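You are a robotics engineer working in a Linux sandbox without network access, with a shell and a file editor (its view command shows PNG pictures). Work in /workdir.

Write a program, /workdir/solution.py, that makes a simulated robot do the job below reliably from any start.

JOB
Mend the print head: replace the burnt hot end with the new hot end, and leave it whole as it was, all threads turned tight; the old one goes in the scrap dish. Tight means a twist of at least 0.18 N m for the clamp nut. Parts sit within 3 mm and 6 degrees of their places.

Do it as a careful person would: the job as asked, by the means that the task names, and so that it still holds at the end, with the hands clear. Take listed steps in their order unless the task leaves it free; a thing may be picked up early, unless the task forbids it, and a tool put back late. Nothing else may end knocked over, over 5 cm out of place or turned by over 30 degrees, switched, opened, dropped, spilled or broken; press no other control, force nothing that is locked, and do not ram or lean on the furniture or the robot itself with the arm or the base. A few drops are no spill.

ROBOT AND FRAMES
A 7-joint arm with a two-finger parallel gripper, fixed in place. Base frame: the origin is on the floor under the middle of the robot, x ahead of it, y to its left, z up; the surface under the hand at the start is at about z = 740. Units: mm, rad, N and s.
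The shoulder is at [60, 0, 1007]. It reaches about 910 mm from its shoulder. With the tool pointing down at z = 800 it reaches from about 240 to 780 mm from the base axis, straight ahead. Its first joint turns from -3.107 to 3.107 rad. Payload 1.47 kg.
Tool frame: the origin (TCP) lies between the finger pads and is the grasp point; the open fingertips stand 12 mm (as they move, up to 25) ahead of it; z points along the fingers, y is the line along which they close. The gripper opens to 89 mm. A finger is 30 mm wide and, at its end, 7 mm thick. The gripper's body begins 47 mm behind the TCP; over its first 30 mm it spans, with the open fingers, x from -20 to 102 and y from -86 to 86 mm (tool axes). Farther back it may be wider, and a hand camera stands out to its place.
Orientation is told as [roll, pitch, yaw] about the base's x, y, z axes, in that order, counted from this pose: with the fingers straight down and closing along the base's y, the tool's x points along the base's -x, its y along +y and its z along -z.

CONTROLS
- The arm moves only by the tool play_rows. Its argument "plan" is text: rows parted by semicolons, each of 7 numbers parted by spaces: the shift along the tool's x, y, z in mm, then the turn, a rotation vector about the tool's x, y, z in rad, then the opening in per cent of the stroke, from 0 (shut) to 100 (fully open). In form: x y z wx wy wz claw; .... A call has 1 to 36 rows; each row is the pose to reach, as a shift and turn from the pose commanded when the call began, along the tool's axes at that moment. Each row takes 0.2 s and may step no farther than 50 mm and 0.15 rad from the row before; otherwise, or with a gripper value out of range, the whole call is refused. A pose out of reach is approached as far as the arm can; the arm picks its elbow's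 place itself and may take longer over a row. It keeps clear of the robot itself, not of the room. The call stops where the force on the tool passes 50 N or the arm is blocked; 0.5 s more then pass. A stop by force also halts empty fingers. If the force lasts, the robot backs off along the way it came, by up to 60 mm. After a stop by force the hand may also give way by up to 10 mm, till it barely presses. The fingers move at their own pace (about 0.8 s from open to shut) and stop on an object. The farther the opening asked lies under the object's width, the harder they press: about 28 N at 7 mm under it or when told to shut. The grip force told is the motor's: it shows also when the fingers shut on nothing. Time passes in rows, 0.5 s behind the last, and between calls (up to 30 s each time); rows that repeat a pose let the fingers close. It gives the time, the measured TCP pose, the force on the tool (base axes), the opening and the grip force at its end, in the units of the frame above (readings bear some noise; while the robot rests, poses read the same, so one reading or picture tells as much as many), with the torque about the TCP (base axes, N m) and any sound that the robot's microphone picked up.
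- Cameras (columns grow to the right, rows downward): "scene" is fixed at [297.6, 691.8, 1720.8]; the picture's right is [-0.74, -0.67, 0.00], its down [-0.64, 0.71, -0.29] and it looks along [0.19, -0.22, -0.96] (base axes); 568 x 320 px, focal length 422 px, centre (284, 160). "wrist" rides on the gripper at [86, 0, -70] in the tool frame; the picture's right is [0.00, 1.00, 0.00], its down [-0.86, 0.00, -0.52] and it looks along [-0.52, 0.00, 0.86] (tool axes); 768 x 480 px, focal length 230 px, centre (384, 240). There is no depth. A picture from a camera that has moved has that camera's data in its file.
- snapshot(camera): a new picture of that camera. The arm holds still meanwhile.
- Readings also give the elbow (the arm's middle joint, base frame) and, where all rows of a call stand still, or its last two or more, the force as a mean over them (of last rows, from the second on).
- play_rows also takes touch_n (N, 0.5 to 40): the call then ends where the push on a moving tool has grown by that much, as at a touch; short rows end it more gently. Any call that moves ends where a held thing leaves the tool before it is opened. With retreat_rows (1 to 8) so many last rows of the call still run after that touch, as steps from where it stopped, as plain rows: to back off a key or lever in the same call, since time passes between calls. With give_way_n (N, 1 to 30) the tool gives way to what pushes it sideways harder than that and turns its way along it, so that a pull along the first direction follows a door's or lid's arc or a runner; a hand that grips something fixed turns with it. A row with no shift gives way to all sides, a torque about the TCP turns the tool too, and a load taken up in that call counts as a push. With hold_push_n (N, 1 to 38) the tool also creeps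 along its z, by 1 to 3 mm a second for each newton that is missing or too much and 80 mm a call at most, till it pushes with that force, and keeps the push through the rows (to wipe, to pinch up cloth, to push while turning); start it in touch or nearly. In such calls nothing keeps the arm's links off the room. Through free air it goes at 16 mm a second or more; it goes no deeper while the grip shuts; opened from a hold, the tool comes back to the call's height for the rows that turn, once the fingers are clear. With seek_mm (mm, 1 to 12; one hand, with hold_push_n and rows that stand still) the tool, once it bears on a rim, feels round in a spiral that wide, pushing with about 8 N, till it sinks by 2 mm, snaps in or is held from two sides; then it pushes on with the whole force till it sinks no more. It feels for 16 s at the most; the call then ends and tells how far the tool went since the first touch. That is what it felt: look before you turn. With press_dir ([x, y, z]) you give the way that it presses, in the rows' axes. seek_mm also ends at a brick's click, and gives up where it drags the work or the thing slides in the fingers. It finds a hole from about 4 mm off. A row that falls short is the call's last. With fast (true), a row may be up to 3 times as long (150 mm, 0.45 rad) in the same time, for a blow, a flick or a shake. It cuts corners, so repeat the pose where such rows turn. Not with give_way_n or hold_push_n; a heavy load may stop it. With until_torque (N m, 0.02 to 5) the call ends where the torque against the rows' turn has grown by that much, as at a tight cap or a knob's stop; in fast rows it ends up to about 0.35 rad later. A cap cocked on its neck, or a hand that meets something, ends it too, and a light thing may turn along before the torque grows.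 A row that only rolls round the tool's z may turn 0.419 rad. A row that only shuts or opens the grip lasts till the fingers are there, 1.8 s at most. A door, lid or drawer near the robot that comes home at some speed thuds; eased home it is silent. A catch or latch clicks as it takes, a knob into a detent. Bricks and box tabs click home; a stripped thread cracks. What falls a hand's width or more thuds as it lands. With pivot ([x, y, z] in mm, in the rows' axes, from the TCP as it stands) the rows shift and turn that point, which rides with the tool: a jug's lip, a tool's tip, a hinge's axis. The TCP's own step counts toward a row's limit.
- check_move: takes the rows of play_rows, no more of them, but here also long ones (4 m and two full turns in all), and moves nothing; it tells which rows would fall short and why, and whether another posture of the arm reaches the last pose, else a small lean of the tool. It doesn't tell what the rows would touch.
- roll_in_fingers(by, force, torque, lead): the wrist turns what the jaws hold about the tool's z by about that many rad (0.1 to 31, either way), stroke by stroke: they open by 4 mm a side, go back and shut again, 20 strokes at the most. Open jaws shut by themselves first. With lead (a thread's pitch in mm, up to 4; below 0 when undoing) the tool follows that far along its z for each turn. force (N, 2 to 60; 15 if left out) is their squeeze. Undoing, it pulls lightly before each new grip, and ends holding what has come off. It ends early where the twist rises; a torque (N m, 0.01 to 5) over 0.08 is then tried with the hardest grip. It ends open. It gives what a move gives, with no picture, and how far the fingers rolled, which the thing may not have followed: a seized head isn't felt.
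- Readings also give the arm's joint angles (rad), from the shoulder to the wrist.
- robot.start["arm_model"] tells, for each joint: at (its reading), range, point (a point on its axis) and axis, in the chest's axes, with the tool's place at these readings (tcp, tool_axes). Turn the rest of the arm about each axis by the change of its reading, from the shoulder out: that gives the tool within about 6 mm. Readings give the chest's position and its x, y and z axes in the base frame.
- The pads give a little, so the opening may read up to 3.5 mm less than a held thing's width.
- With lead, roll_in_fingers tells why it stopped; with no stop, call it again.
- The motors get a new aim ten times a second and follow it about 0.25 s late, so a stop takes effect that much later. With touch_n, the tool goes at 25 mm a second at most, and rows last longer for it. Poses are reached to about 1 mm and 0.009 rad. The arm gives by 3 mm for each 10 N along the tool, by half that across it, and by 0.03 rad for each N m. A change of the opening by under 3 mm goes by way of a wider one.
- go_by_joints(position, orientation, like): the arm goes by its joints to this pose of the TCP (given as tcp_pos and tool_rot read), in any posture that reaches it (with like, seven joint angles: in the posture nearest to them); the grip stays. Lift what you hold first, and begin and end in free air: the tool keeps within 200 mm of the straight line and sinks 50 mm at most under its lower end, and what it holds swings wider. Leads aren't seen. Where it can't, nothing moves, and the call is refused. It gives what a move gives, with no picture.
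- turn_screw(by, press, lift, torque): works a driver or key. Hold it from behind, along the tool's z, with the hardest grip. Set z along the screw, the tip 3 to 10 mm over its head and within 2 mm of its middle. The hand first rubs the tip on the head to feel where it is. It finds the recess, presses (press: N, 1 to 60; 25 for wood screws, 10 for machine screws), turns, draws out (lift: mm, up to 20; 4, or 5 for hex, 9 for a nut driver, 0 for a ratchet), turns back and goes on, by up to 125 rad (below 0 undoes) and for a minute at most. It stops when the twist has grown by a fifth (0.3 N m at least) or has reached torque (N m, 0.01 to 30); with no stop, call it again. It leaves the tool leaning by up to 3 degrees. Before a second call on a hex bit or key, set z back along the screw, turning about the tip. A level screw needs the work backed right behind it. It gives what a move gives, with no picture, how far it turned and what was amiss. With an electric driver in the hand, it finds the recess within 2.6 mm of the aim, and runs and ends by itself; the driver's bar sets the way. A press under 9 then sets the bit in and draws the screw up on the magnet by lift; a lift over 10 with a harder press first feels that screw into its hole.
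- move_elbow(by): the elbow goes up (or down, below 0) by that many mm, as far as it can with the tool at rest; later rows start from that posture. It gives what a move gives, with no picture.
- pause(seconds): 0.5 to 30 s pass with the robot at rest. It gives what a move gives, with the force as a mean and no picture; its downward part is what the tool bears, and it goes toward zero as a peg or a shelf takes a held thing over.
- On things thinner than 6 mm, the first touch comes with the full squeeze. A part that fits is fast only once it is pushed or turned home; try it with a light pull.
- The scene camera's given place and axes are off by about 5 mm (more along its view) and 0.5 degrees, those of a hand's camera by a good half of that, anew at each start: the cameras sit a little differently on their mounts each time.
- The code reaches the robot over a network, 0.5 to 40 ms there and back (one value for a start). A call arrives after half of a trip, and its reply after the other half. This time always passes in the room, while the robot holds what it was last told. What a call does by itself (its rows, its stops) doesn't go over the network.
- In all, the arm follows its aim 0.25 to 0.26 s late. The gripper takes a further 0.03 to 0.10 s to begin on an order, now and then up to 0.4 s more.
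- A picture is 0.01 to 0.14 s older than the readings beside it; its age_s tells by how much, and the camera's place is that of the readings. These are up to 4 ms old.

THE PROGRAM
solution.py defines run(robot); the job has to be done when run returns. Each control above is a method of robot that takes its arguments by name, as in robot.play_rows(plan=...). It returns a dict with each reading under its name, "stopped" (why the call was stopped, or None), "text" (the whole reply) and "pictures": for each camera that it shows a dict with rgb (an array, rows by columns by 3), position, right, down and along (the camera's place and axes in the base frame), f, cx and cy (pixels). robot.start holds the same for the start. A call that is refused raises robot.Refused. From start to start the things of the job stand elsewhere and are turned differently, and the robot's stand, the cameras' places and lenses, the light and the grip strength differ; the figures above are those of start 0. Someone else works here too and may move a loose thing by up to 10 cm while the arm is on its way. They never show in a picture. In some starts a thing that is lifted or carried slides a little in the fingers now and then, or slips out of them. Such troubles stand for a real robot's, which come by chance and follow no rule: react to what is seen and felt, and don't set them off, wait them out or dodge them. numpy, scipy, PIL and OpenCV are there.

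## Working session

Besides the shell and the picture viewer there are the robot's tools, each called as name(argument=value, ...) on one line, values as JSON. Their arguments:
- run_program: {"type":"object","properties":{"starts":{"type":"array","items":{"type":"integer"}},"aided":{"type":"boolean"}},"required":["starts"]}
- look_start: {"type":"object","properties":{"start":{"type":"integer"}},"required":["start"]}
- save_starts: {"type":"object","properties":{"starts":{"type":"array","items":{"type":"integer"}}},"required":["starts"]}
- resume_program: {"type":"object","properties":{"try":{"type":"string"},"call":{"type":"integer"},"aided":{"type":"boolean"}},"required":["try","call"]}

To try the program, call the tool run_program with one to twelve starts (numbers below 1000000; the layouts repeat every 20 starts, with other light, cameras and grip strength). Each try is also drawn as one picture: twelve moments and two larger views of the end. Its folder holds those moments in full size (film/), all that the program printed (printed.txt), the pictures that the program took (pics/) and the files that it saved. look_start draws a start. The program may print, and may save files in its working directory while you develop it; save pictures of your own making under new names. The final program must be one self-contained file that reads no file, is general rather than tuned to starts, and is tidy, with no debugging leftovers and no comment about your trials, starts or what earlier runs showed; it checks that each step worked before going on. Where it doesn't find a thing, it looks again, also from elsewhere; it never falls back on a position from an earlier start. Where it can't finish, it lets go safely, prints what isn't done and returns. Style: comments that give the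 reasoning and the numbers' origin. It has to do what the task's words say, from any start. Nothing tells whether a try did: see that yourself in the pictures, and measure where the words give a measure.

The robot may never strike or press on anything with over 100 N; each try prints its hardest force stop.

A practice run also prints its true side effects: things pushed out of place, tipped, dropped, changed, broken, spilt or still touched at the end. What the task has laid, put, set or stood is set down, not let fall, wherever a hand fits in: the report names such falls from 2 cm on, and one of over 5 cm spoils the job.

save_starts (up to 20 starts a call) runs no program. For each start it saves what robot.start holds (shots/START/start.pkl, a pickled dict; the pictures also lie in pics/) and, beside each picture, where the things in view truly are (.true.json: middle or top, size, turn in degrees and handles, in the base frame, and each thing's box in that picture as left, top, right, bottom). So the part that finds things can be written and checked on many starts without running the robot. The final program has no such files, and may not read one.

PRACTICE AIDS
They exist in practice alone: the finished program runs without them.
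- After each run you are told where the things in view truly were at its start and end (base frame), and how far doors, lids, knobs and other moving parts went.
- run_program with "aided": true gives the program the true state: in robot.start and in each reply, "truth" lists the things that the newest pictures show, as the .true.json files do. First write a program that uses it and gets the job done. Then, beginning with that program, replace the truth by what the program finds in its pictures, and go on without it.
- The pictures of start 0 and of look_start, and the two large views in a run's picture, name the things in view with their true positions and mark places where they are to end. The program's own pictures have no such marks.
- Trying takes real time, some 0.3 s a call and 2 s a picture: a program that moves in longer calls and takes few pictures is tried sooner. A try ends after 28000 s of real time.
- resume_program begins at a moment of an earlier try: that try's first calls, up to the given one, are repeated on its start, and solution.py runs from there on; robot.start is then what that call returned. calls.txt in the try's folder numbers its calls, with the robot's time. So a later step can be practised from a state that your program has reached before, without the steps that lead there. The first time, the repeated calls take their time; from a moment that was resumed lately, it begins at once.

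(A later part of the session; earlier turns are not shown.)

```bash
cd /workdir && sed -n 1,380p src/f_job.py
```

```text
# -------------------------------------------------------------------- the job

TABLE_Z = 740.0  # from the robot's description
CARRY = 110.0  # the TCP's height in flight: the head is 60 high, and a held cowl hangs 38 below the TCP
LOOKOUT = 320.0  # clear of the leaflets, which stand 265 high
SURE = 0.5  # the share of its edges that a thing must show to count as seen
THREAD = 5.8  # a nut's height over its seat where the thread begins, at 1 mm a turn
TWIST = 0.28  # N m: 0.18 is asked, and the wrist's torque reading scatters by about 0.05


class Stuck(Exception):
    """The job can't go on."""


class Mishap(Exception):
    """A step went wrong in a way that beginning it again may mend."""


class Thing:
    """Something to be found. It looks the same again after turning by `period` (0: it is round)."""

    def __init__(self, name, model, period):
        self.name, self.model, self.period = name, model, period
        self.pose = None  # where it was last seen
        self.fitted = False


class Part(Thing):
    """A part of the head.

    seat: its pose in the stand's frame. entry: its height over the seat where
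    it first meets its pins. width, turn, tip: the fingers' opening on it, the
    tool's yaw from its own, and the fingertips' height over its foot.
    room: the radius of table that it and the fingers need.
    """

    def __init__(self, name, model, period, seat, entry, width, turn, tip, room, fitted=True):
        super().__init__(name, model, period)
        self.seat, self.entry, self.width, self.turn, self.tip, self.room = seat, entry, width, turn, tip, room
        self.fitted = fitted
        self.height = model[0].top


class Job:
    def __init__(self, robot):
        self.robot, self.hand = robot, Hand(robot)
        self.table = TABLE_Z
        half = math.pi
        self.stand, self.dish = Thing('stand', STAND, 2 * half), Thing('scrap dish', DISH, half)
        # The cowl must rise 36 to clear the nuts inside it.
        self.cowl = Part('cowl', COWL, half, flat(z=18), 36, 56, 0, 16, 82)
        self.fan = Part('fan', FAN, half / 2, flat(z=40), 8, 40, 0, 2, 50)
        self.nuts = [Part(f'{name} nut', NUT, 0, flat(x, z=40), 11, 26, 0, 3, 42)
                     for name, x in (('first', -STUD_X), ('second', STUD_X))]
        self.bar = Part('clamp bar', BAR, half, flat(z=32), 19, 46, 0, 2, 76)
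        # With the fingertips any lower on a hot end, the knuckles would meet the studs.
        self.burnt, self.new = (
            Part(f'{name} hot end', HOT_END, 2 * half, flat(z=18), 9, 30, -half / 2, 7.5, 65, name == 'burnt')
            for name in ('burnt', 'new'))
        self.things = [self.stand, self.dish, self.cowl, self.fan, *self.nuts, self.bar, self.burnt, self.new]
        self.held = None  # the part in the fingers
        self.grasp = None  # its pose in the tool's frame
        self.grid = self.free = None  # a map of the bare table round the stand

    # ---------------------------------------------------------------- looking

    def place_of(self, thing):
        if thing is self.held:
            return self.hand.pose @ self.grasp
        return self.stand.pose @ thing.seat if thing.fitted else thing.pose

    def others(self, thing):
        """All else whose place is known, as things that may hide it."""
        return [(other.model, self.place_of(other)) for other in self.things
                if other is not thing and other is not self.dish and self.place_of(other) is not None]

    def measure(self, view, thing, guess, spread=ON_TABLE):
        """The thing's pose near the guess, or None if the view doesn't show it there."""
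        others = self.others(thing)
        best, most = None, SURE
        for x, y in ((0, 0), (5, 0), (-5, 0), (0, 5), (0, -5)):  # ribs and fins can trap a fit
            pose = fit([view], thing.model, guess @ flat(x, y), spread, others=others)
            share, count = agreement(view, thing.model, pose, others)
            if share > most and count >= 12:
                best, most = pose, share
            if most > 0.8:
                break
        return best

    def survey(self):
        """Find the head, true up the hand camera on it, and map the table."""
        hand = self.hand
        # The start's elbow may be swung aside; with it up, wrist_angle holds.
        high = hand.pulled_in(hand.upright([*hand.pose[:2, 3], self.table + LOOKOUT], -math.pi / 2))
        view = View(self.robot.start['pictures']['wrist'], hand.mount, hand.pose, hand.opening)
        hand.resync(self.robot.go_by_joints(
            position=high[:3, 3].tolist(), orientation=[0.0, 0.0, yaw_and_lean(high)[0]],
            like=[hand.azimuth(high), 0.2, 0.0, 1.5, 0.0, 1.3, -math.pi / 2]))
        for lookout in self.lookouts():
            head = self.spot_head(view)
            if head is not None and self.study_head(head):
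                return
            view = self.look_from(lookout)
        raise Stuck('the print head is nowhere to be seen')

    def lookouts(self):
        """High poses from which, taken together, the camera sees all that the arm can reach."""
        for azimuth in (0.2, 0.9, -0.5):
            for wrist_angle in (-math.pi / 2, math.pi / 2):
                position = self.hand.shoulder + 520 * np.array([math.cos(azimuth), math.sin(azimuth), 0])
                yield self.hand.upright([*position[:2], self.table + LOOKOUT], wrist_angle)

    def spot_head(self, view):
        best, most = None, 0.35
        for cowl in candidates(view, COWL, self.table + 18, view.pose[:2, 3], 650, math.pi, count=4):
            for turn in (0, math.pi):
                pose = fit([view], HEAD, cowl @ flat(z=-18, yaw=turn), reaches=(6, 4, 3, 2))
                share, count = agreement(view, HEAD, pose)
                if share > most and count > 60:
                    best, most = pose, share
        return best

    def study_head(self, head):
        """Look at the head from all round. False if it isn't there or moves meanwhile."""
        hand, views = self.hand, []
        # Two views from high up, 150 to either side: a drawing on the leaflet can't pass in both.
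        # Then three close ones. Turns, shifts and heights together tell the camera's mount.
        for height, wrist_angle, aside in ((LOOKOUT, -1.57, 150), (LOOKOUT, 1.57, 150), (CARRY + 20, 1.57, 0),
                                           (CARRY + 20, 0.0, -30), (CARRY + 20, -1.57, 30)):
            pose = hand.upright(head[:3, 3] + height * UP, wrist_angle) @ flat(aside)
            view = self.look_from(pose, FULL_OPEN)
            fits = [fit([view], HEAD, head @ flat(yaw=turn), (30, 30, 5, 0, 0, 1), (12, 8, 5, 3, 2, 2))
                    for turn in ((0,) if len(views) > 2 else (0, math.pi))]
            seen = max(fits, key=lambda pose: agreement(view, HEAD, pose, within=1.5)[0])
            if agreement(view, HEAD, seen, within=1.5)[0] < 0.45 or gap(seen, head) > 25:
                return False
            head = raised(seen, self.table - seen[2, 3])
            views.append(view)
        head = fit(views, HEAD, head, reaches=(10, 8, 5, 3, 2, 2), calibrate=True)
        if min(agreement(view, HEAD, head)[0] for view in views) < 0.4:
            return False
        hand.mount = inverse(views[0].told) @ views[0].pose
        self.stand.pose = head
        self.grid = level_grid(head[:2, 3], 440, 4, self.table)
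        self.free = np.zeros(self.grid.shape[:2], bool)
        for view in views[:2]:
            self.map_table(view)
        for thing in (self.dish, self.new):
            if not any(self.pick_out(view, thing, head, 440) for view in views[:2]):
                self.search(thing)
        return True

    def map_table(self, view):
        """Enter what this view shows of the table; the ring round the stand tells what table looks like."""
        distance = np.linalg.norm(self.grid[..., :2] - self.stand.pose[:2, 3], axis=-1)
        bare, seen = bare_table(view, self.grid, (distance > 105) & (distance < 150))
        self.free[seen] = bare[seen]

    def bare_share(self, pose, inner, outer):
        """How much of a ring round this pose is bare table."""
        distance = np.linalg.norm(self.grid[..., :2] - pose[:2, 3], axis=-1)
        ring = (distance >= inner) & (distance < outer)
        return self.free[ring].mean() if ring.any() else 0.0

    def pick_out(self, view, thing, centre, half):
        """Seek the thing on the table within this view; true if it is found."""
        others = self.others(thing)
        size = np.abs(np.vstack([prism.outline for prism in thing.model])).max()
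        best, most = None, SURE
        for guess in candidates(view, thing.model, self.table, centre[:2, 3], half, thing.period, others, 8):
            # The leaflet's drawings have no table round them, and a twin's place is taken.
            if self.bare_share(guess, size + 10, size + 40) < 0.25 or any(
                    model is thing.model and gap(pose, guess) < 20 for model, pose in others):
                continue
            pose = fit([view], thing.model, guess, reaches=(6, 4, 3, 2), others=others)
            share, count = agreement(view, thing.model, pose, others)
            if share > most and count >= 12:
                best, most = pose, share
        if best is not None:
            if thing.pose is not None and thing.period:  # of its like turns, the one it had before
                turn = yaw_of(thing.pose) - yaw_of(best)
                best = best @ flat(yaw=turn - wrap(turn, thing.period))
            thing.pose = best
        return best is not None

    def search(self, thing):
        """Look for a thing from three sides of where it was last seen, then from all the lookouts."""
        near = [] if thing.pose is None else [
            self.hand.upright([*thing.pose[:2, 3], self.table + 200], wrist_angle) @ flat(40)
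            for wrist_angle in (-1.57, 0.0, 1.57)]
        for count, pose in enumerate([*near, *self.lookouts()]):
            view = self.look_from(pose, FULL_OPEN)
            self.map_table(view)
            if self.pick_out(view, thing, *((thing.pose, 200) if count < len(near) else (view.pose, 440))):
                return
        raise Stuck(f'the {thing.name} is nowhere to be seen')

    def locate(self, thing, viewpoint, opening):
        """Measure a thing from viewpoint(), wherever it has got to. Returns that close view."""
        base = self.stand if thing.fitted else thing
        for _ in range(4):
            view = self.look_from(viewpoint(), opening())
            pose = self.measure(view, base, base.pose)
            if pose is None:
                self.search(base)
                continue
            shift, base.pose = gap(pose, base.pose), pose
            if shift < 12:
                return view
        raise Stuck(f'the {base.name} is never where it was just seen')

    # ----------------------------------------------------------------- moving

    def check_hold(self):
        if self.held and self.hand.opening < self.pinched - 6:
            part, self.held = self.held, None
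            below = self.hand.pose @ self.grasp
            part.pose = flat(*below[:2, 3], self.table, yaw_of(below))
            self.hand.grip(min(FULL_OPEN, self.pinched + 14))
            raise Mishap(f'the {part.name} slipped out of the fingers')

    def feel(self, target, step=5.0, touch=4.0):
        """Go straight to the target, ready to stop; true if something was touched on the way."""
        stopped = self.hand.go(target, step, touch_n=touch)['stopped']
        self.check_hold()
        return bool(stopped)

    def fly(self, target, opening=None):
        """Go up, across and down to a pose in free air."""
        hand, target = self.hand, self.hand.pulled_in(target)
        turn = Rotation.from_matrix(target[:3, :3] @ hand.aim[:3, :3].T).magnitude()
        if gap(hand.aim, target) > 12 or turn > 0.2 or opening not in (None, hand.asked):
            stopped = hand.fly(target, self.table + CARRY, opening)['stopped']
            self.check_hold()
            if stopped:
                raise Mishap(f'the arm was stopped in flight: {stopped}')
        if target[2, 3] > min(self.table + CARRY - 10, hand.aim[2, 3]):
            if np.linalg.norm(target[:3, 3] - hand.aim[:3, 3]) > 4:
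                hand.go(target, 35)
                self.check_hold()
        elif self.feel(target):
            raise Mishap('something is in the way')

    def look_from(self, pose, opening=None):
        self.fly(pose, opening)
        return self.hand.look()

    def let_go(self, part):
        """Open round the part and rise till the fingertips are clear of it."""
        hand = self.hand
        hand.grip(min(FULL_OPEN, self.pinched + 14))
        self.held = None
        hand.go(raised(hand.aim, part.height - part.tip + 20), 10)

    # ------------------------------------------------------------- picking up

    def upright_grip(self, part):
        """The tool's pose for a grip that also serves at the part's seat, or None if the arm has none."""
        hand, pose, seat = self.hand, self.place_of(part), self.stand.pose @ part.seat
        lift = part.tip + finger_reach(part.width)
        if not part.period:
            # A nut on its stud is held 5.8 higher: there the fingers turn above the fan's pins.
            grips = [hand.upright(pose[:3, 3] + (lift + THREAD * part.fitted) * UP, -math.pi / 2)]
        else:
            grips = []
            for turn in (part.turn, part.turn + math.pi):
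                here, there = (tool_pose(p[:3, 3] + lift * UP, yaw_of(p) + turn) for p in (pose, seat))
                if max(abs(hand.wrist_angle(here)), abs(hand.wrist_angle(there))) < WRIST_SWING:
                    grips.append(here)
        grips = [grip for grip in grips if hand.slack(grip) > (1 if part.fitted else 8)]
        return grips[0] if grips else None

    def leaning_grip(self, part):
        """The tool's pose and the opening for a part that lies too far off or awkwardly turned.

        Leaning outwards about the line along which the fingers close adds reach
        and keeps both fingertips level, so that line must lie roughly across the
        way to the robot. The part may be 0.4 askew, as the pads square it; else it
        is taken by its ends.
        """
        hand, pose = self.hand, part.pose
        outwards = hand.azimuth(pose) + math.pi  # the yaw that points the tool's x away from the robot
        askew = wrap(yaw_of(pose) + part.turn - outwards, math.pi) if part.period else 0.0
        allowed = 0.4 if hand.slack(tool_pose(pose[:3, 3] + 30 * UP, 0)) < 8 else 0.0
        holds = [(pose[:3, 3], askew - np.clip(askew, -allowed, allowed), part.width, 0.7)]
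        if part.model is HOT_END:  # 79 from the nozzle to the tube's end
            holds.append((apply(pose, [0, -10, 0]), wrap(askew + math.pi / 2, math.pi), 79, 0.85))
        for centre, turn, width, most in holds:
            for lean in np.arange(0, most, 0.02):
                # The fingers' lowest corner, 15 from their middle, goes 2 over the table. The more
                # they lean, the nearer to the part's middle it must be for the pads to cover that.
                corner = tool_pose(centre + 2 * UP, outwards + turn) @ flat(-15 * max(0, 1 - lean / 0.65))
                grip = corner @ nudge([0, 0, 0, 0, lean, 0]) @ flat(15, z=-finger_reach(width))
                if min(hand.slack(grip), hand.slack(raised(grip, 40))) > 8:
                    return grip, width
        raise Stuck(f'the {part.name} lies out of reach')

    def grip_for(self, part):
        """The tool's pose, the part's width there, the opening to come with, and whether it is a final grip."""
        grip = self.upright_grip(part)
        if grip is not None:
            return grip, part.width, part.width + 14, True
        if part.fitted:
            raise Stuck(f'the {part.name} is out of reach')
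        grip, width = self.leaning_grip(part)
        return grip, width, min(FULL_OPEN, width + 30), False

    def take_hold(self, part):
        """Find the part and shut the fingers on it. True if that grip serves to fit it."""
        hand = self.hand
        view = self.locate(part, lambda: raised(self.grip_for(part)[0], part.height - part.tip + 22),
                           lambda: self.grip_for(part)[2])
        if part.fitted and self.measure(view, part, self.place_of(part)) is None:
            raise Mishap(f'the {part.name} is not to be seen on the head')
        grip, width, opening, final = self.grip_for(part)
        if opening != hand.asked:
            hand.grip(opening)
        hand.go(raised(grip, part.height - part.tip + 8), 10)
        if self.feel(grip) and hand.pose[2, 3] > grip[2, 3] + 3:
            raise Mishap(f'the fingers met something beside the {part.name}')
        hand.grip(max(0, width - 12))
        if abs(hand.opening - width + 0.5) > 3.5:
            hand.grip(opening)
            raise Mishap(f'the fingers did not get the {part.name}')
        pose = self.place_of(part)
        if not part.fitted:  # the pads have squared and centred it
            square = wrap(yaw_and_lean(hand.pose)[0] - yaw_of(pose) - part.turn, math.pi / 2)
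            pose = self.measure(hand.look(), part, pose @ flat(yaw=square * bool(part.period)))
            if pose is None or (final and gap(pose, hand.pose) > 4):
                hand.grip(opening)
                raise Mishap(f'the {part.name} sits badly in the fingers')
        self.grasp, self.pinched = inverse(hand.pose) @ pose, hand.opening
        return final

    def pick_up(self, part):
        """End with the part lifted clear, in a grip that serves to fit it."""
        hand = self.hand
        for _ in range(3):
            if self.take_hold(part):
                break
            self.held = part
            self.park(part, turn=0.5)
        else:
            raise Stuck(f'the {part.name} can not be brought into a good grip')
        if part.fitted:
            if part in self.nuts:
                self.unscrew(part)
            self.held, part.fitted = part, False
            hand.go(raised(hand.aim, part.entry + 6), 5)
            self.check_hold()
        self.held = part

    # ----------------------------------------------------------- setting down

    def free_spot(self, part):
        """The middle of a bare patch of table for this part, near the stand and in easy reach."""
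        free = self.free.copy()
        for other in self.things:
            if other is not part and other.pose is not None and not other.fitted:
                local = apply(inverse(other.pose), self.grid)[..., :2]
                outlines = np.vstack([prism.outline for prism in other.model])
                free &= ((local < outlines.min(0) - 12) | (local > outlines.max(0) + 12)).any(-1)
        room = 4 * ndimage.distance_transform_edt(np.pad(free, 1))[1:-1, 1:-1]
        reach = np.linalg.norm(self.grid[..., :2] - self.hand.shoulder[:2], axis=-1)
        cost = np.linalg.norm(self.grid[..., :2] - self.stand.pose[:2, 3], axis=-1) + 0.3 * np.abs(reach - 450)
        cost[(room < part.room) | (reach < 270) | (reach > 660)] = np.inf
        if not np.isfinite(cost.min()):
            raise Stuck(f'there is no free table for the {part.name}')
        return self.grid.reshape(-1, 3)[cost.argmin()]

    def set_down(self, goal):
        """Lower the held part onto the goal till it touches. Returns how much higher than that it is."""
        tool = goal @ inverse(self.grasp)
        if not self.feel(raised(tool, 15)):
            self.feel(raised(tool, -5), 2, 3)
        return (self.hand.pose @ self.grasp)[2, 3] - goal[2, 3]

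    def park(self, part, turn=0.0):
        """Set the held part down on free table."""
```

```bash
cd /workdir && sed -n '381,$p' src/f_job.py
```

```text
        hand = self.hand
        for _ in range(4):
            spot = self.free_spot(part)
            # The wrist keeps its angle, short of its ends, but for the turn asked.
            wrist = np.clip(hand.wrist, -2.2, 2.2) + turn
            swing = hand.azimuth(frame(spot)) - hand.azimuth(hand.pose) + hand.wrist - wrist
            goal = flat(*spot, yaw_of(self.place_of(part)) + swing)
            tool = goal @ inverse(self.grasp)
            self.fly(raised(tool, self.table + CARRY - tool[2, 3]))
            self.fly(raised(tool, 45))
            if -3 < self.set_down(goal) < 13:
                self.let_go(part)
                part.pose = goal
                return
            # It met something, or no table: strike that patch off the map.
            self.free &= np.linalg.norm(self.grid - spot, axis=-1) > part.room
        raise Stuck(f'the {part.name} can not be set down')

    def take_off(self, part):
        self.pick_up(part)
        self.park(part)
        pose = self.measure(self.hand.look(), part, part.pose)
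        if pose is None:
            self.search(part)
        else:
            part.pose = pose

    def dish_pose(self):
        """The tool's pose that lays the held hot end along the middle of the dish's floor, 4 over the table."""
        hand, options = self.hand, []
        for turn in (0, math.pi):
            # The hot end's middle lies 10 from its holes, towards the nozzle.
            goal = self.dish.pose @ flat(z=4, yaw=math.pi / 2 + turn) @ flat(y=10)
            tool = goal @ inverse(self.grasp)
            if abs(hand.wrist_angle(tool)) < WRIST_SWING:
                # The camera stands out by 100: better over bare table than towards a leaflet.
                options.append((self.bare_share(tool @ flat(110), 0, 80), turn, goal))
        goal = max(options)[2]
        # A far dish is reached by leaning outwards about the hot end's far edge.
        azimuth = hand.azimuth(goal)
        pivot = flat(*goal[:3, 3], azimuth) @ flat(-15)
        for lean in np.arange(0, 0.4, 0.02):
            leaning = pivot @ nudge([0, 0, 0, 0, -lean, 0]) @ inverse(pivot) @ goal
            if hand.slack(raised(leaning @ inverse(self.grasp), 40)) > 6:
                return leaning
        raise Stuck('the scrap dish is out of reach')

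    def scrap(self):
        """Move the burnt hot end from the head into the dish."""
        part, dish, hand = self.burnt, self.dish, self.hand
        if self.dish_moved:
            self.locate(dish, lambda: hand.upright(dish.pose[:3, 3] + 170 * UP, -1.57), lambda: FULL_OPEN)
        self.pick_up(part)
        tool = self.dish_pose() @ inverse(self.grasp)
        view = self.look_from(raised(tool, self.table + CARRY - tool[2, 3]))
        pose = self.measure(view, dish, dish.pose)
        if pose is not None:
            dish.pose = pose
        elif not self.pick_out(view, dish, dish.pose, 150):
            self.dish_moved = True
            raise Mishap('the scrap dish is not where it was')
        goal = self.dish_pose()
        self.fly(raised(goal @ inverse(self.grasp), 40))
        if self.set_down(goal) > 10:
            self.dish_moved = True
            raise Mishap('the burnt hot end does not go down into the dish')
        part.pose = self.place_of(part)
        self.let_go(part)

    dish_moved = False

    # ---------------------------------------------------------------- fitting

    def seat_pose(self, part):
        """The tool's pose that puts the held part into its seat."""
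        seat = self.stand.pose @ part.seat
        if part.period:
            return seat @ inverse(self.grasp)
        tool = self.hand.upright(seat[:3, 3], -math.pi / 2)
        return flat(*seat[:3, 3], yaw_of(tool @ self.grasp)) @ inverse(self.grasp)

    def height_over_seat(self, part):
        return self.place_of(part)[2, 3] - (self.stand.pose @ part.seat)[2, 3]

    def check_view(self, part):
        """Measure the stand afresh, and see that the held part hasn't slid."""
        view = self.hand.look()
        stand = self.measure(view, self.stand, self.stand.pose)
        if stand is None:
            self.stand_moved = True
            raise Mishap('the stand is not where it was')
        self.stand.pose = stand
        # A part that only sank between the pads can still be fitted, once that is allowed for.
        expected = self.place_of(part)
        seen = self.measure(view, part, expected, (0.1, 0.5, 10, 0, 0, 0.01))
        if seen is None or gap(seen, expected) > 1.5:
            raise Mishap(f'the {part.name} has shifted in the fingers')
        if abs(seen[2, 3] - expected[2, 3]) > 1.5:
            self.grasp = inverse(self.hand.pose) @ raised(expected, seen[2, 3] - expected[2, 3])

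    stand_moved = False

    def insert(self, part, depth):
        """Bring the held part down over its pins, to `depth` over its seat.

        The arm lands within about 0.5 mm, which is about the play of the pins:
        so a miss is simply tried again, and after that the tool feels round.
        """
        hand = self.hand
        self.fly(raised(self.seat_pose(part), part.entry + 6))
        for attempt in range(8):
            self.check_view(part)
            aside = flat(*(0.7 * (attempt > 2) * np.array([math.cos(2.4 * attempt), math.sin(2.4 * attempt)])))
            tool = aside @ self.seat_pose(part)
            self.feel(raised(tool, part.entry + 3))
            self.feel(raised(tool, depth - 4), 1.5, 6)
            height = self.height_over_seat(part)
            # Feeling round could take a nut down beside its stud.
            if height > depth + 1.5 and attempt >= 2 and part.period:
                hand.play([hand.aim] * 3, hold_push_n=10, seek_mm=3)
                self.check_hold()
                height = self.height_over_seat(part)
            if height < depth + 1.5:
                return
            hand.go(raised(hand.pose, part.entry + 6 - height), 4)
            self.check_hold()
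        raise Mishap(f'the {part.name} does not go onto its pins')

    def put_on(self, part):
        hand = self.hand
        if self.stand_moved:
            self.locate(self.stand, lambda: hand.upright(self.stand.pose[:3, 3] + 130 * UP, -1.57),
                        lambda: FULL_OPEN)
            self.stand_moved = False
        self.pick_up(part)
        if part in self.nuts:
            self.insert(part, THREAD)
            self.held, part.fitted = None, True
            self.screw_on(part)
        else:
            self.insert(part, 0)
            # Press it home with 10 N: the arm gives 3 mm for that.
            hand.play([raised(hand.aim, -3)] * 3 + [hand.aim])
            part.fitted = True
        self.let_go(part)
        view = hand.look()
        stand = self.measure(view, self.stand, self.stand.pose)
        if stand is not None:
            self.stand.pose = stand
        seen = self.measure(view, part, self.place_of(part))
        if seen is None or gap(seen, self.place_of(part)) > 2:
            raise Stuck(f'the {part.name} does not sit in its place')

    # ---------------------------------------------------------------- threads

    def stroke(self, way, press, regrip=True):
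        """Turn the nut as far as the wrist goes (way 1: on, -1: off), bearing down by `press` mm.

        With regrip the fingers first open and go back. Returns the angle turned.
        """
        hand, poses, openings = self.hand, [], []
        start = hand.aim.copy()
        start[2, 3] = self.nut_level
        first, last = (-way * WRIST_SWING - hand.wrist) * regrip, way * WRIST_SWING - hand.wrist

        def add(angles, down, opening):
            poses.extend(start @ flat(z=down, yaw=angle) for angle in angles)
            openings.extend([opening] * len(angles))

        def between(a, b):  # a row that only rolls may turn 0.419
            return np.linspace(a, b, math.ceil(abs(b - a) / 0.41) + 1)[1:]

        if regrip:
            poses.append(hand.aim)
            openings.append(34)
            add([0, *between(0, first), first], 0, 34)
            add([first], 0, 0)
        add([first, *between(first, last)], press, 0)
        if hand.play(poses, openings)['stopped'] or abs(hand.opening - 26) > 4:
            raise Mishap('the fingers lost the nut while turning it')
        return abs(last - first)

    def unscrew(self, nut):
        """Turn the nut in the fingers off its thread."""
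        hand = self.hand
        self.nut_level = hand.aim[2, 3]
        # Bearing down keeps the loose stand from turning along as the nut breaks free.
        turned = self.stroke(-1, 2.5, regrip=False)
        while turned < 2 * math.pi * (nut.entry + 1):
            turned += self.stroke(-1, 0)
            if turned > 2 * math.pi * (THREAD + 1.2):
                level = hand.aim.copy()
                if not self.feel(raised(level, 4), 1, 4) and hand.force[2] > -3:
                    self.grasp = inverse(hand.pose) @ flat(*hand.pose[:2, 3], self.nut_level + 4 - nut.tip - finger_reach(nut.width))
                    return
                hand.go(level)
        raise Stuck(f'the {nut.name} does not come off')

    def screw_on(self, nut):
        hand = self.hand
        hand.grip(34)
        hand.go(self.upright_grip(nut), 5)
        self.nut_level = hand.aim[2, 3]
        turned = 0
        while turned + 2 * WRIST_SWING < 2 * math.pi * (THREAD - 0.3):
            turned += self.stroke(1, 1.4)
        self.tighten(nut)

    def tighten(self, nut):
        hand = self.hand
        hand.grip(34)
        hand.go(hand.upright([*hand.aim[:2, 3], self.nut_level], -0.5))
        for _ in range(5):
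            reply = hand.resync(self.robot.roll_in_fingers(by=31, force=15, lead=1, torque=TWIST))
            hand.asked = hand.opening
            if reply['stopped']:
                break
        if 'torque asked for' not in str(reply['stopped']):
            raise Stuck(f'the {nut.name} does not come tight')

    # ------------------------------------------------------------------ steps

    def attempt(self, step, *arguments):
        """Do a step, and begin it again after a mishap."""
        for _ in range(8):
            try:
                if self.held:
                    self.park(self.held)
                return step(*arguments)
            except Mishap as mishap:
                print(f'Trying again: {mishap}.')
        raise Stuck('the same step keeps going wrong')

    def steps(self):
        yield 'find the print head', self.survey
        for part in (self.cowl, self.fan, *self.nuts, self.bar):
            yield f'take off the {part.name}', self.take_off, part
        yield 'put the burnt hot end into the scrap dish', self.scrap
        for part in (self.new, self.bar, *self.nuts, self.fan, self.cowl):
            yield f'fit the {part.name}', self.put_on, part

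    def withdraw(self):
        """Leave with empty, open fingers well above the work."""
        hand = self.hand
        try:
            if self.held:
                self.park(self.held)
        except (Stuck, Mishap) as trouble:
            print(f'While setting down: {trouble}.')
        hand.fly(hand.aim, self.table + 200, FULL_OPEN)


def run(robot):
    job = Job(robot)
    steps = list(job.steps())
    try:
        while steps:
            job.attempt(*steps[0][1:])
            steps.pop(0)
        print('The new hot end is in, the head is whole and tight, and the burnt one is in the scrap dish.')
    except (Stuck, robot.Refused) as trouble:
        print(f'Stopped: {trouble}. Not done: {"; ".join(step[0] for step in steps)}.')
    job.withdraw()
```

```bash
cd /workdir && cat dev/hooks.py dev/y2.py dev/util.py dev/build.sh; ls runs/015_start3 | head -20
```

```text
# ---- development logging
import builtins, time as _time, traceback as _tb
_LOG=open('log.txt','w')
_T0=_time.time()
_J=[None]
def log(*a): builtins.print(f'[{_J[0].hand.reply["t"]:.0f}|{_time.time()-_T0:.0f}]' if _J[0] else '',*a,file=_LOG,flush=True)
def print(*a): log('PRINT',*a); builtins.print(*a)
np.set_printoptions(precision=2,suppress=True,linewidth=200)
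def desc(p): return 'None' if p is None else f'{p[:3,3]} y{math.degrees(yaw_of(p)):.1f} t{math.degrees(tilt_of(p)):.1f}'
def extra(rep): return ' | '.join(l[:150] for l in rep['text'].split('\n') if not l.startswith(('t:','tcp_pos','tool_rot','contact_force','chest','elbow','joint','grasp','opening','mean','ft_'))).replace('the force on the tool changed by as much as was asked; the commanded pose now lies on the row\'s line, as far along as the tool got','touch')[:260]
_N=[0]; _TR=[[]]; _VIEWS=[]
class _Rob:
    def __init__(s,r): s.r=r; s.start=r.start; s.Refused=r.Refused
    def __getattr__(s,n):
        f=getattr(s.r,n)
        def g(**k):
            rep=f(**k); _N[0]+=1
            if n=='snapshot': _TR[0]=rep.get('truth',[])
            elif n!='check_move':
                e=extra(rep)
                if e or VERBOSE: log(f'   #{_N[0]} {n}',{a:b for a,b in k.items() if a not in('plan','like','position','orientation')},rep['tcp_pos'],'F',rep.get('mean force',rep['contact_force']),'T',rep['ft_torque'][2],'o',rep['opening'],'q7',rep['joint angles'][6],e)
            return rep
        return g
VERBOSE=False
_init=Job.__init__
def _i(s,r): _init(s,_Rob(r)); _J[0]=s
Job.__init__=_i
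_look=Hand.look
def _l(s):
    v=_look(s); v.n=_N[0]
    cv2.imwrite(f'v{v.n:03d}.png',v.rgb[...,::-1].astype(np.uint8))
    import pickle; _VIEWS.append(dict(n=v.n,told=v.told,f=v.f,centre=v.centre,tool=s.pose,opening=s.opening,mount=s.mount,truth=_TR[0],held=_J[0].held and _J[0].held.name,grasp=_J[0].grasp,places={t.name:(_J[0].place_of(t) if _J[0].stand.pose is not None else None) for t in _J[0].things})); pickle.dump(_VIEWS,open('views.pkl','wb'))
    return v
Hand.look=_l
_NAMES={'stand':'print head stand','cowl':'fan cowl','fan':'cooling fan','first nut':'clamp nut','second nut':'clamp nut'}
def truth_of(thing,near):
    c=[t for t in _TR[0] if t['name']==_NAMES.get(thing.name,thing.name) and 'centre' in t]
    if not c: return ''
    t=min(c,key=lambda t:np.linalg.norm(np.array(t['centre'][:2])-near[:2,3])); p=np.array(t['centre'],float)
    if 'hot' in thing.name: y=math.radians(t['yaw']); p[:2]+=10*np.array([-math.sin(y),math.cos(y)])
    p[2]-={'stand':25.5,'cowl':21,'fan':5,'clamp bar':8,'scrap dish':14}.get(thing.name,7)
    return f'TRUE {p} y{t["yaw"]} t{t["tilt"]}'
_measure=Job.measure
def _m(s,view,thing,guess,spread=ON_TABLE):
    r=_measure(s,view,thing,guess,spread); o=s.others(thing)
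    p=r if r is not None else fit([view],thing.model,guess,spread,others=o); a=agreement(view,thing.model,p,o)
    x=''
    if thing is s.held:
        q=fit([view],thing.model,guess,(5,5,5,0.1,0.1,0.1),others=o); d=inverse(guess)@q
        x=f' inhand6 {d[:3,3]} {np.degrees(Rotation.from_matrix(d[:3,:3]).as_rotvec())} {agreement(view,thing.model,q,o)[0]:.2f}'
    log(f'  pic{view.n} {thing.name}',desc(p),f'd{(inverse(guess)@p)[:2,3]} ag {a[0]:.2f}/{a[1]}','' if r is not None else 'REJECTED',truth_of(thing,p),x); return r
Job.measure=_m
def _trace(name,after=None):
    f=getattr(Job,name)
    def g(s,*a,**k):
        log(f'#{_N[0]}',name,*[x.name for x in a if isinstance(x,Thing)])
        r=f(s,*a,**k)
        if after: log('  ->',name,after(s,r,*a))
        return r
    setattr(Job,name,g)
for _n in('take_off','put_on','scrap','search','park','unscrew','screw_on','tighten','insert'):
    if hasattr(Job,_n): _trace(_n)
_trace('spot_head',lambda s,r,*a:desc(r))
_trace('study_head',lambda s,r,*a:f'{r} {desc(s.stand.pose)} mount {s.hand.mount[:3,3]} {1000*Rotation.from_matrix(s.hand.mount[:3,:3]).as_rotvec()}')
_trace('pick_out',lambda s,r,v,t,*a:f'{r} {desc(t.pose)} {agreement(v,t.model,t.pose,s.others(t)) if r else ""}')
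_hos=Job.height_over_seat
def _h(s,part):
    e=inverse(s.stand.pose@part.seat)@s.place_of(part); log('   over seat',desc(e),'F',s.hand.force); return _hos(s,part)
Job.height_over_seat=_h
_stroke=Job.stroke
def _s(s,*a,**k):
    r=_stroke(s,*a,**k); h=s.hand; log(f'   stroke {r:.2f}',h.pose[:3,3],'F',h.force,'T',h.reply['ft_torque'][2],'o',h.opening,'q7',h.wrist); return r
Job.stroke=_s
_run=run
def run(robot):
    try: _run(robot)
    except Exception: log(_tb.format_exc()); builtins.print(_tb.format_exc()[-600:])
    j=_J[0]
    if j.free is not None: cv2.imwrite('free.png',(j.free[::-1]*255).astype(np.uint8))
    log('end')
_play=Hand.play
_PL=open('plays.txt','w')
def _p(s,poses,opening=None,**o):
    a=s.aim.copy(); r=_play(s,poses,opening,**o)
    builtins.print(_N[0],len(poses),'way',poses[-1][:3,3]-a[:3,3],'off',s.pose[:3,3]-poses[-1][:3,3],'rot',1000*Rotation.from_matrix(s.pose[:3,:3]@poses[-1][:3,:3].T).as_rotvec(),'aimcorr',s.aim[:3,3]-poses[-1][:3,3],'F',s.force,'stop' if r['stopped'] else '',file=_PL,flush=True)
    return r
Hand.play=_p
_sd=Job.set_down
def _sd2(s,goal):
    s.measure(s.hand.look(),s.held,s.place_of(s.held))
    r=_sd(s,goal); log('   set down at',round(r,1)); return r
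Job.set_down=_sd2
_sh=Job.study_head
def _sh2(s,head):
    n=len(_VIEWS); r=_sh(s,head); return r
Job.study_head=_sh2
_ti=Job.tighten
def _ti2(s,nut):
    _ti(s,nut); h=s.hand
    if nut is s.nuts[0]:
        h.go(tool_pose([*h.pose[:2,3],s.nut_level],yaw_and_lean(h.pose)[0])); h.grip(0); h.play([h.aim@flat(z=2.5)]*2); base=h.aim.copy()
        for k in range(9):
            h.play([base@flat(yaw=0.015*k)]*2); tr=s.robot.snapshot(camera='wrist')['truth'] if k%2==0 else []
            log('   twist',k,h.reply['ft_torque'],h.reply['tool_rot'][2],h.force,[(t['name'][:9],t['yaw']) for t in tr if t['name']=='print head stand' or t['name']=='clamp nut' and t['centre'][2]>770])
        h.play([h.pose])
Job.tighten=_ti2
import cv2,json,glob,numpy as np,math
def load(run,n):
    d=sorted(glob.glob(f'/workdir/runs/{run}*'))[0]
    f=glob.glob(f'{d}/pics/{int(n):03d}_wrist.png')[0]
    p=json.load(open(f[:-3]+'json'))
    for k in('position','right','down','along'): p[k]=np.array(p[k])
    p['rgb']=cv2.imread(f)[...,::-1].copy(); return p
def proj(p,X):
    d=X-p['position']; z=d@p['along']
    return np.stack([p['cx']+p['f']*(d@p['right'])/z,p['cy']+p['f']*(d@p['down'])/z],-1)
def rect(p,c,yaw,z,hw,hh,s,grid=10):
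    u,v=np.meshgrid(np.arange(-hw*s,hw*s+1)/s,np.arange(hh*s,-hh*s-1,-1)/s)
    cs,sn=math.cos(yaw),math.sin(yaw)
    X=np.stack([c[0]+cs*u-sn*v,c[1]+sn*u+cs*v,np.full_like(u,z)],-1)
    m=(proj(p,X)-0.5).astype(np.float32)
    im=cv2.remap(p['rgb'],m[...,0],m[...,1],cv2.INTER_CUBIC)[...,::-1].copy()
    if grid:
        for x in range(-hw//grid*grid,hw+1,grid):
            for y in range(-hh//grid*grid,hh+1,grid):
                cv2.drawMarker(im,(int((x+hw)*s),int((hh-y)*s)),(0,255,0) if x or y else (0,0,255),cv2.MARKER_CROSS,5,1)
    return im
def sheet(ims,nc,f='/tmp/m.png'):
    ims=list(ims); h=max(i.shape[0] for i in ims); w=max(i.shape[1] for i in ims)
    ims=[cv2.copyMakeBorder(i,0,h-i.shape[0],0,w-i.shape[1],cv2.BORDER_CONSTANT) for i in ims]
    while len(ims)%nc: ims.append(ims[0]*0)
    cv2.imwrite(f,np.vstack([np.hstack(ims[i:i+nc]) for i in range(0,len(ims),nc)]))
import types
def src(*names):
    ns={}
    for f in sorted(glob.glob('/workdir/src/*.py')):
        if not names or f.split('/')[-1][0] in names: exec(compile(open(f).read(),f,'exec'),ns)
    return ns
def tool_from(p):
    C=np.eye(4); C[:3,:3]=np.array([p['right'],p['down'],p['along']]).T; C[:3,3]=p['position']
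    M=np.eye(4); M[:3,:3]=np.array([[0,1,0],[-0.8567,0,-0.5159],[-0.5159,0,0.8567]]).T; M[:3,3]=[85.8,0,-70.3]
    return C@np.linalg.inv(M)
def draw(S,v,model,pose,others=(),s=3,pad=15,box=None):
    pts,n,t,off=S['match_edges'](v,model,pose,2,others)
    px=v.project(S['apply'](pose,pts)) if len(pts) else v.project(pose[None,:3,3])
    if box: c=v.project(pose[:3,3]+[0,0,10]); lo=(c-box).astype(int).clip(0); hi=lo+2*box
    else: lo=(px.min(0)-pad).astype(int).clip(0); hi=(px.max(0)+pad).astype(int)
    im=cv2.resize(v.rgb[lo[1]:hi[1],lo[0]:hi[0],::-1].astype(np.uint8),None,fx=s,fy=s,interpolation=cv2.INTER_CUBIC)
    for p,o in zip(px,off):
        q=((p-lo+0.5)*s-0.5)
        cv2.circle(im,(int(round(q[0])),int(round(q[1]))),1,(0,255,0) if abs(o)<1 else (0,0,255),-1)
    return im
import pickle
def views(S,run):
    d=sorted(glob.glob(f'/workdir/runs/{run}'))[0]; out={}
    old=[f for f in sorted(glob.glob(d+'/pics/*_wrist.json'))]
    for r in pickle.load(open(d+'/views.pkl','rb')):
        if 'told' in r:
            f=glob.glob(f'{d}/**/v{r["n"]:03d}.png',recursive=True)
            if not f: continue
            t=r['told']; p=dict(rgb=cv2.imread(f[0])[...,::-1],position=t[:3,3],right=t[:3,0],down=t[:3,1],along=t[:3,2],f=r['f'],cx=r['centre'][0]+.5,cy=r['centre'][1]+.5)
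        else:
            c=S['apply'](r['tool'],[85.8,0,-70.3]); m=[f for f in old if np.linalg.norm(json.load(open(f))['position']-c)<0.45]
            if not m: continue
            old.remove(m[0]); p=load(run,m[0][-14:-11])
        v=S['View'](p,r['mount'],r['tool'],r['opening']); v.rec=r; out[r['n']]=v
    return out
#!/bin/sh
# build.sh [extra dev files]
cd /workdir && cat src/*.py dev/hooks.py "$@" > solution.py && python3 -m py_compile solution.py && (python3 -m pyflakes solution.py 2>/dev/null | head)
calls.txt
film
film.png
free.png
log.txt
pics
plays.txt
printed.txt
solution.py
v003.png
v006.png
v009.png
v011.png
v013.png
v016.png
v023.png
v028.png
v031.png
v038.png
v043.png
```

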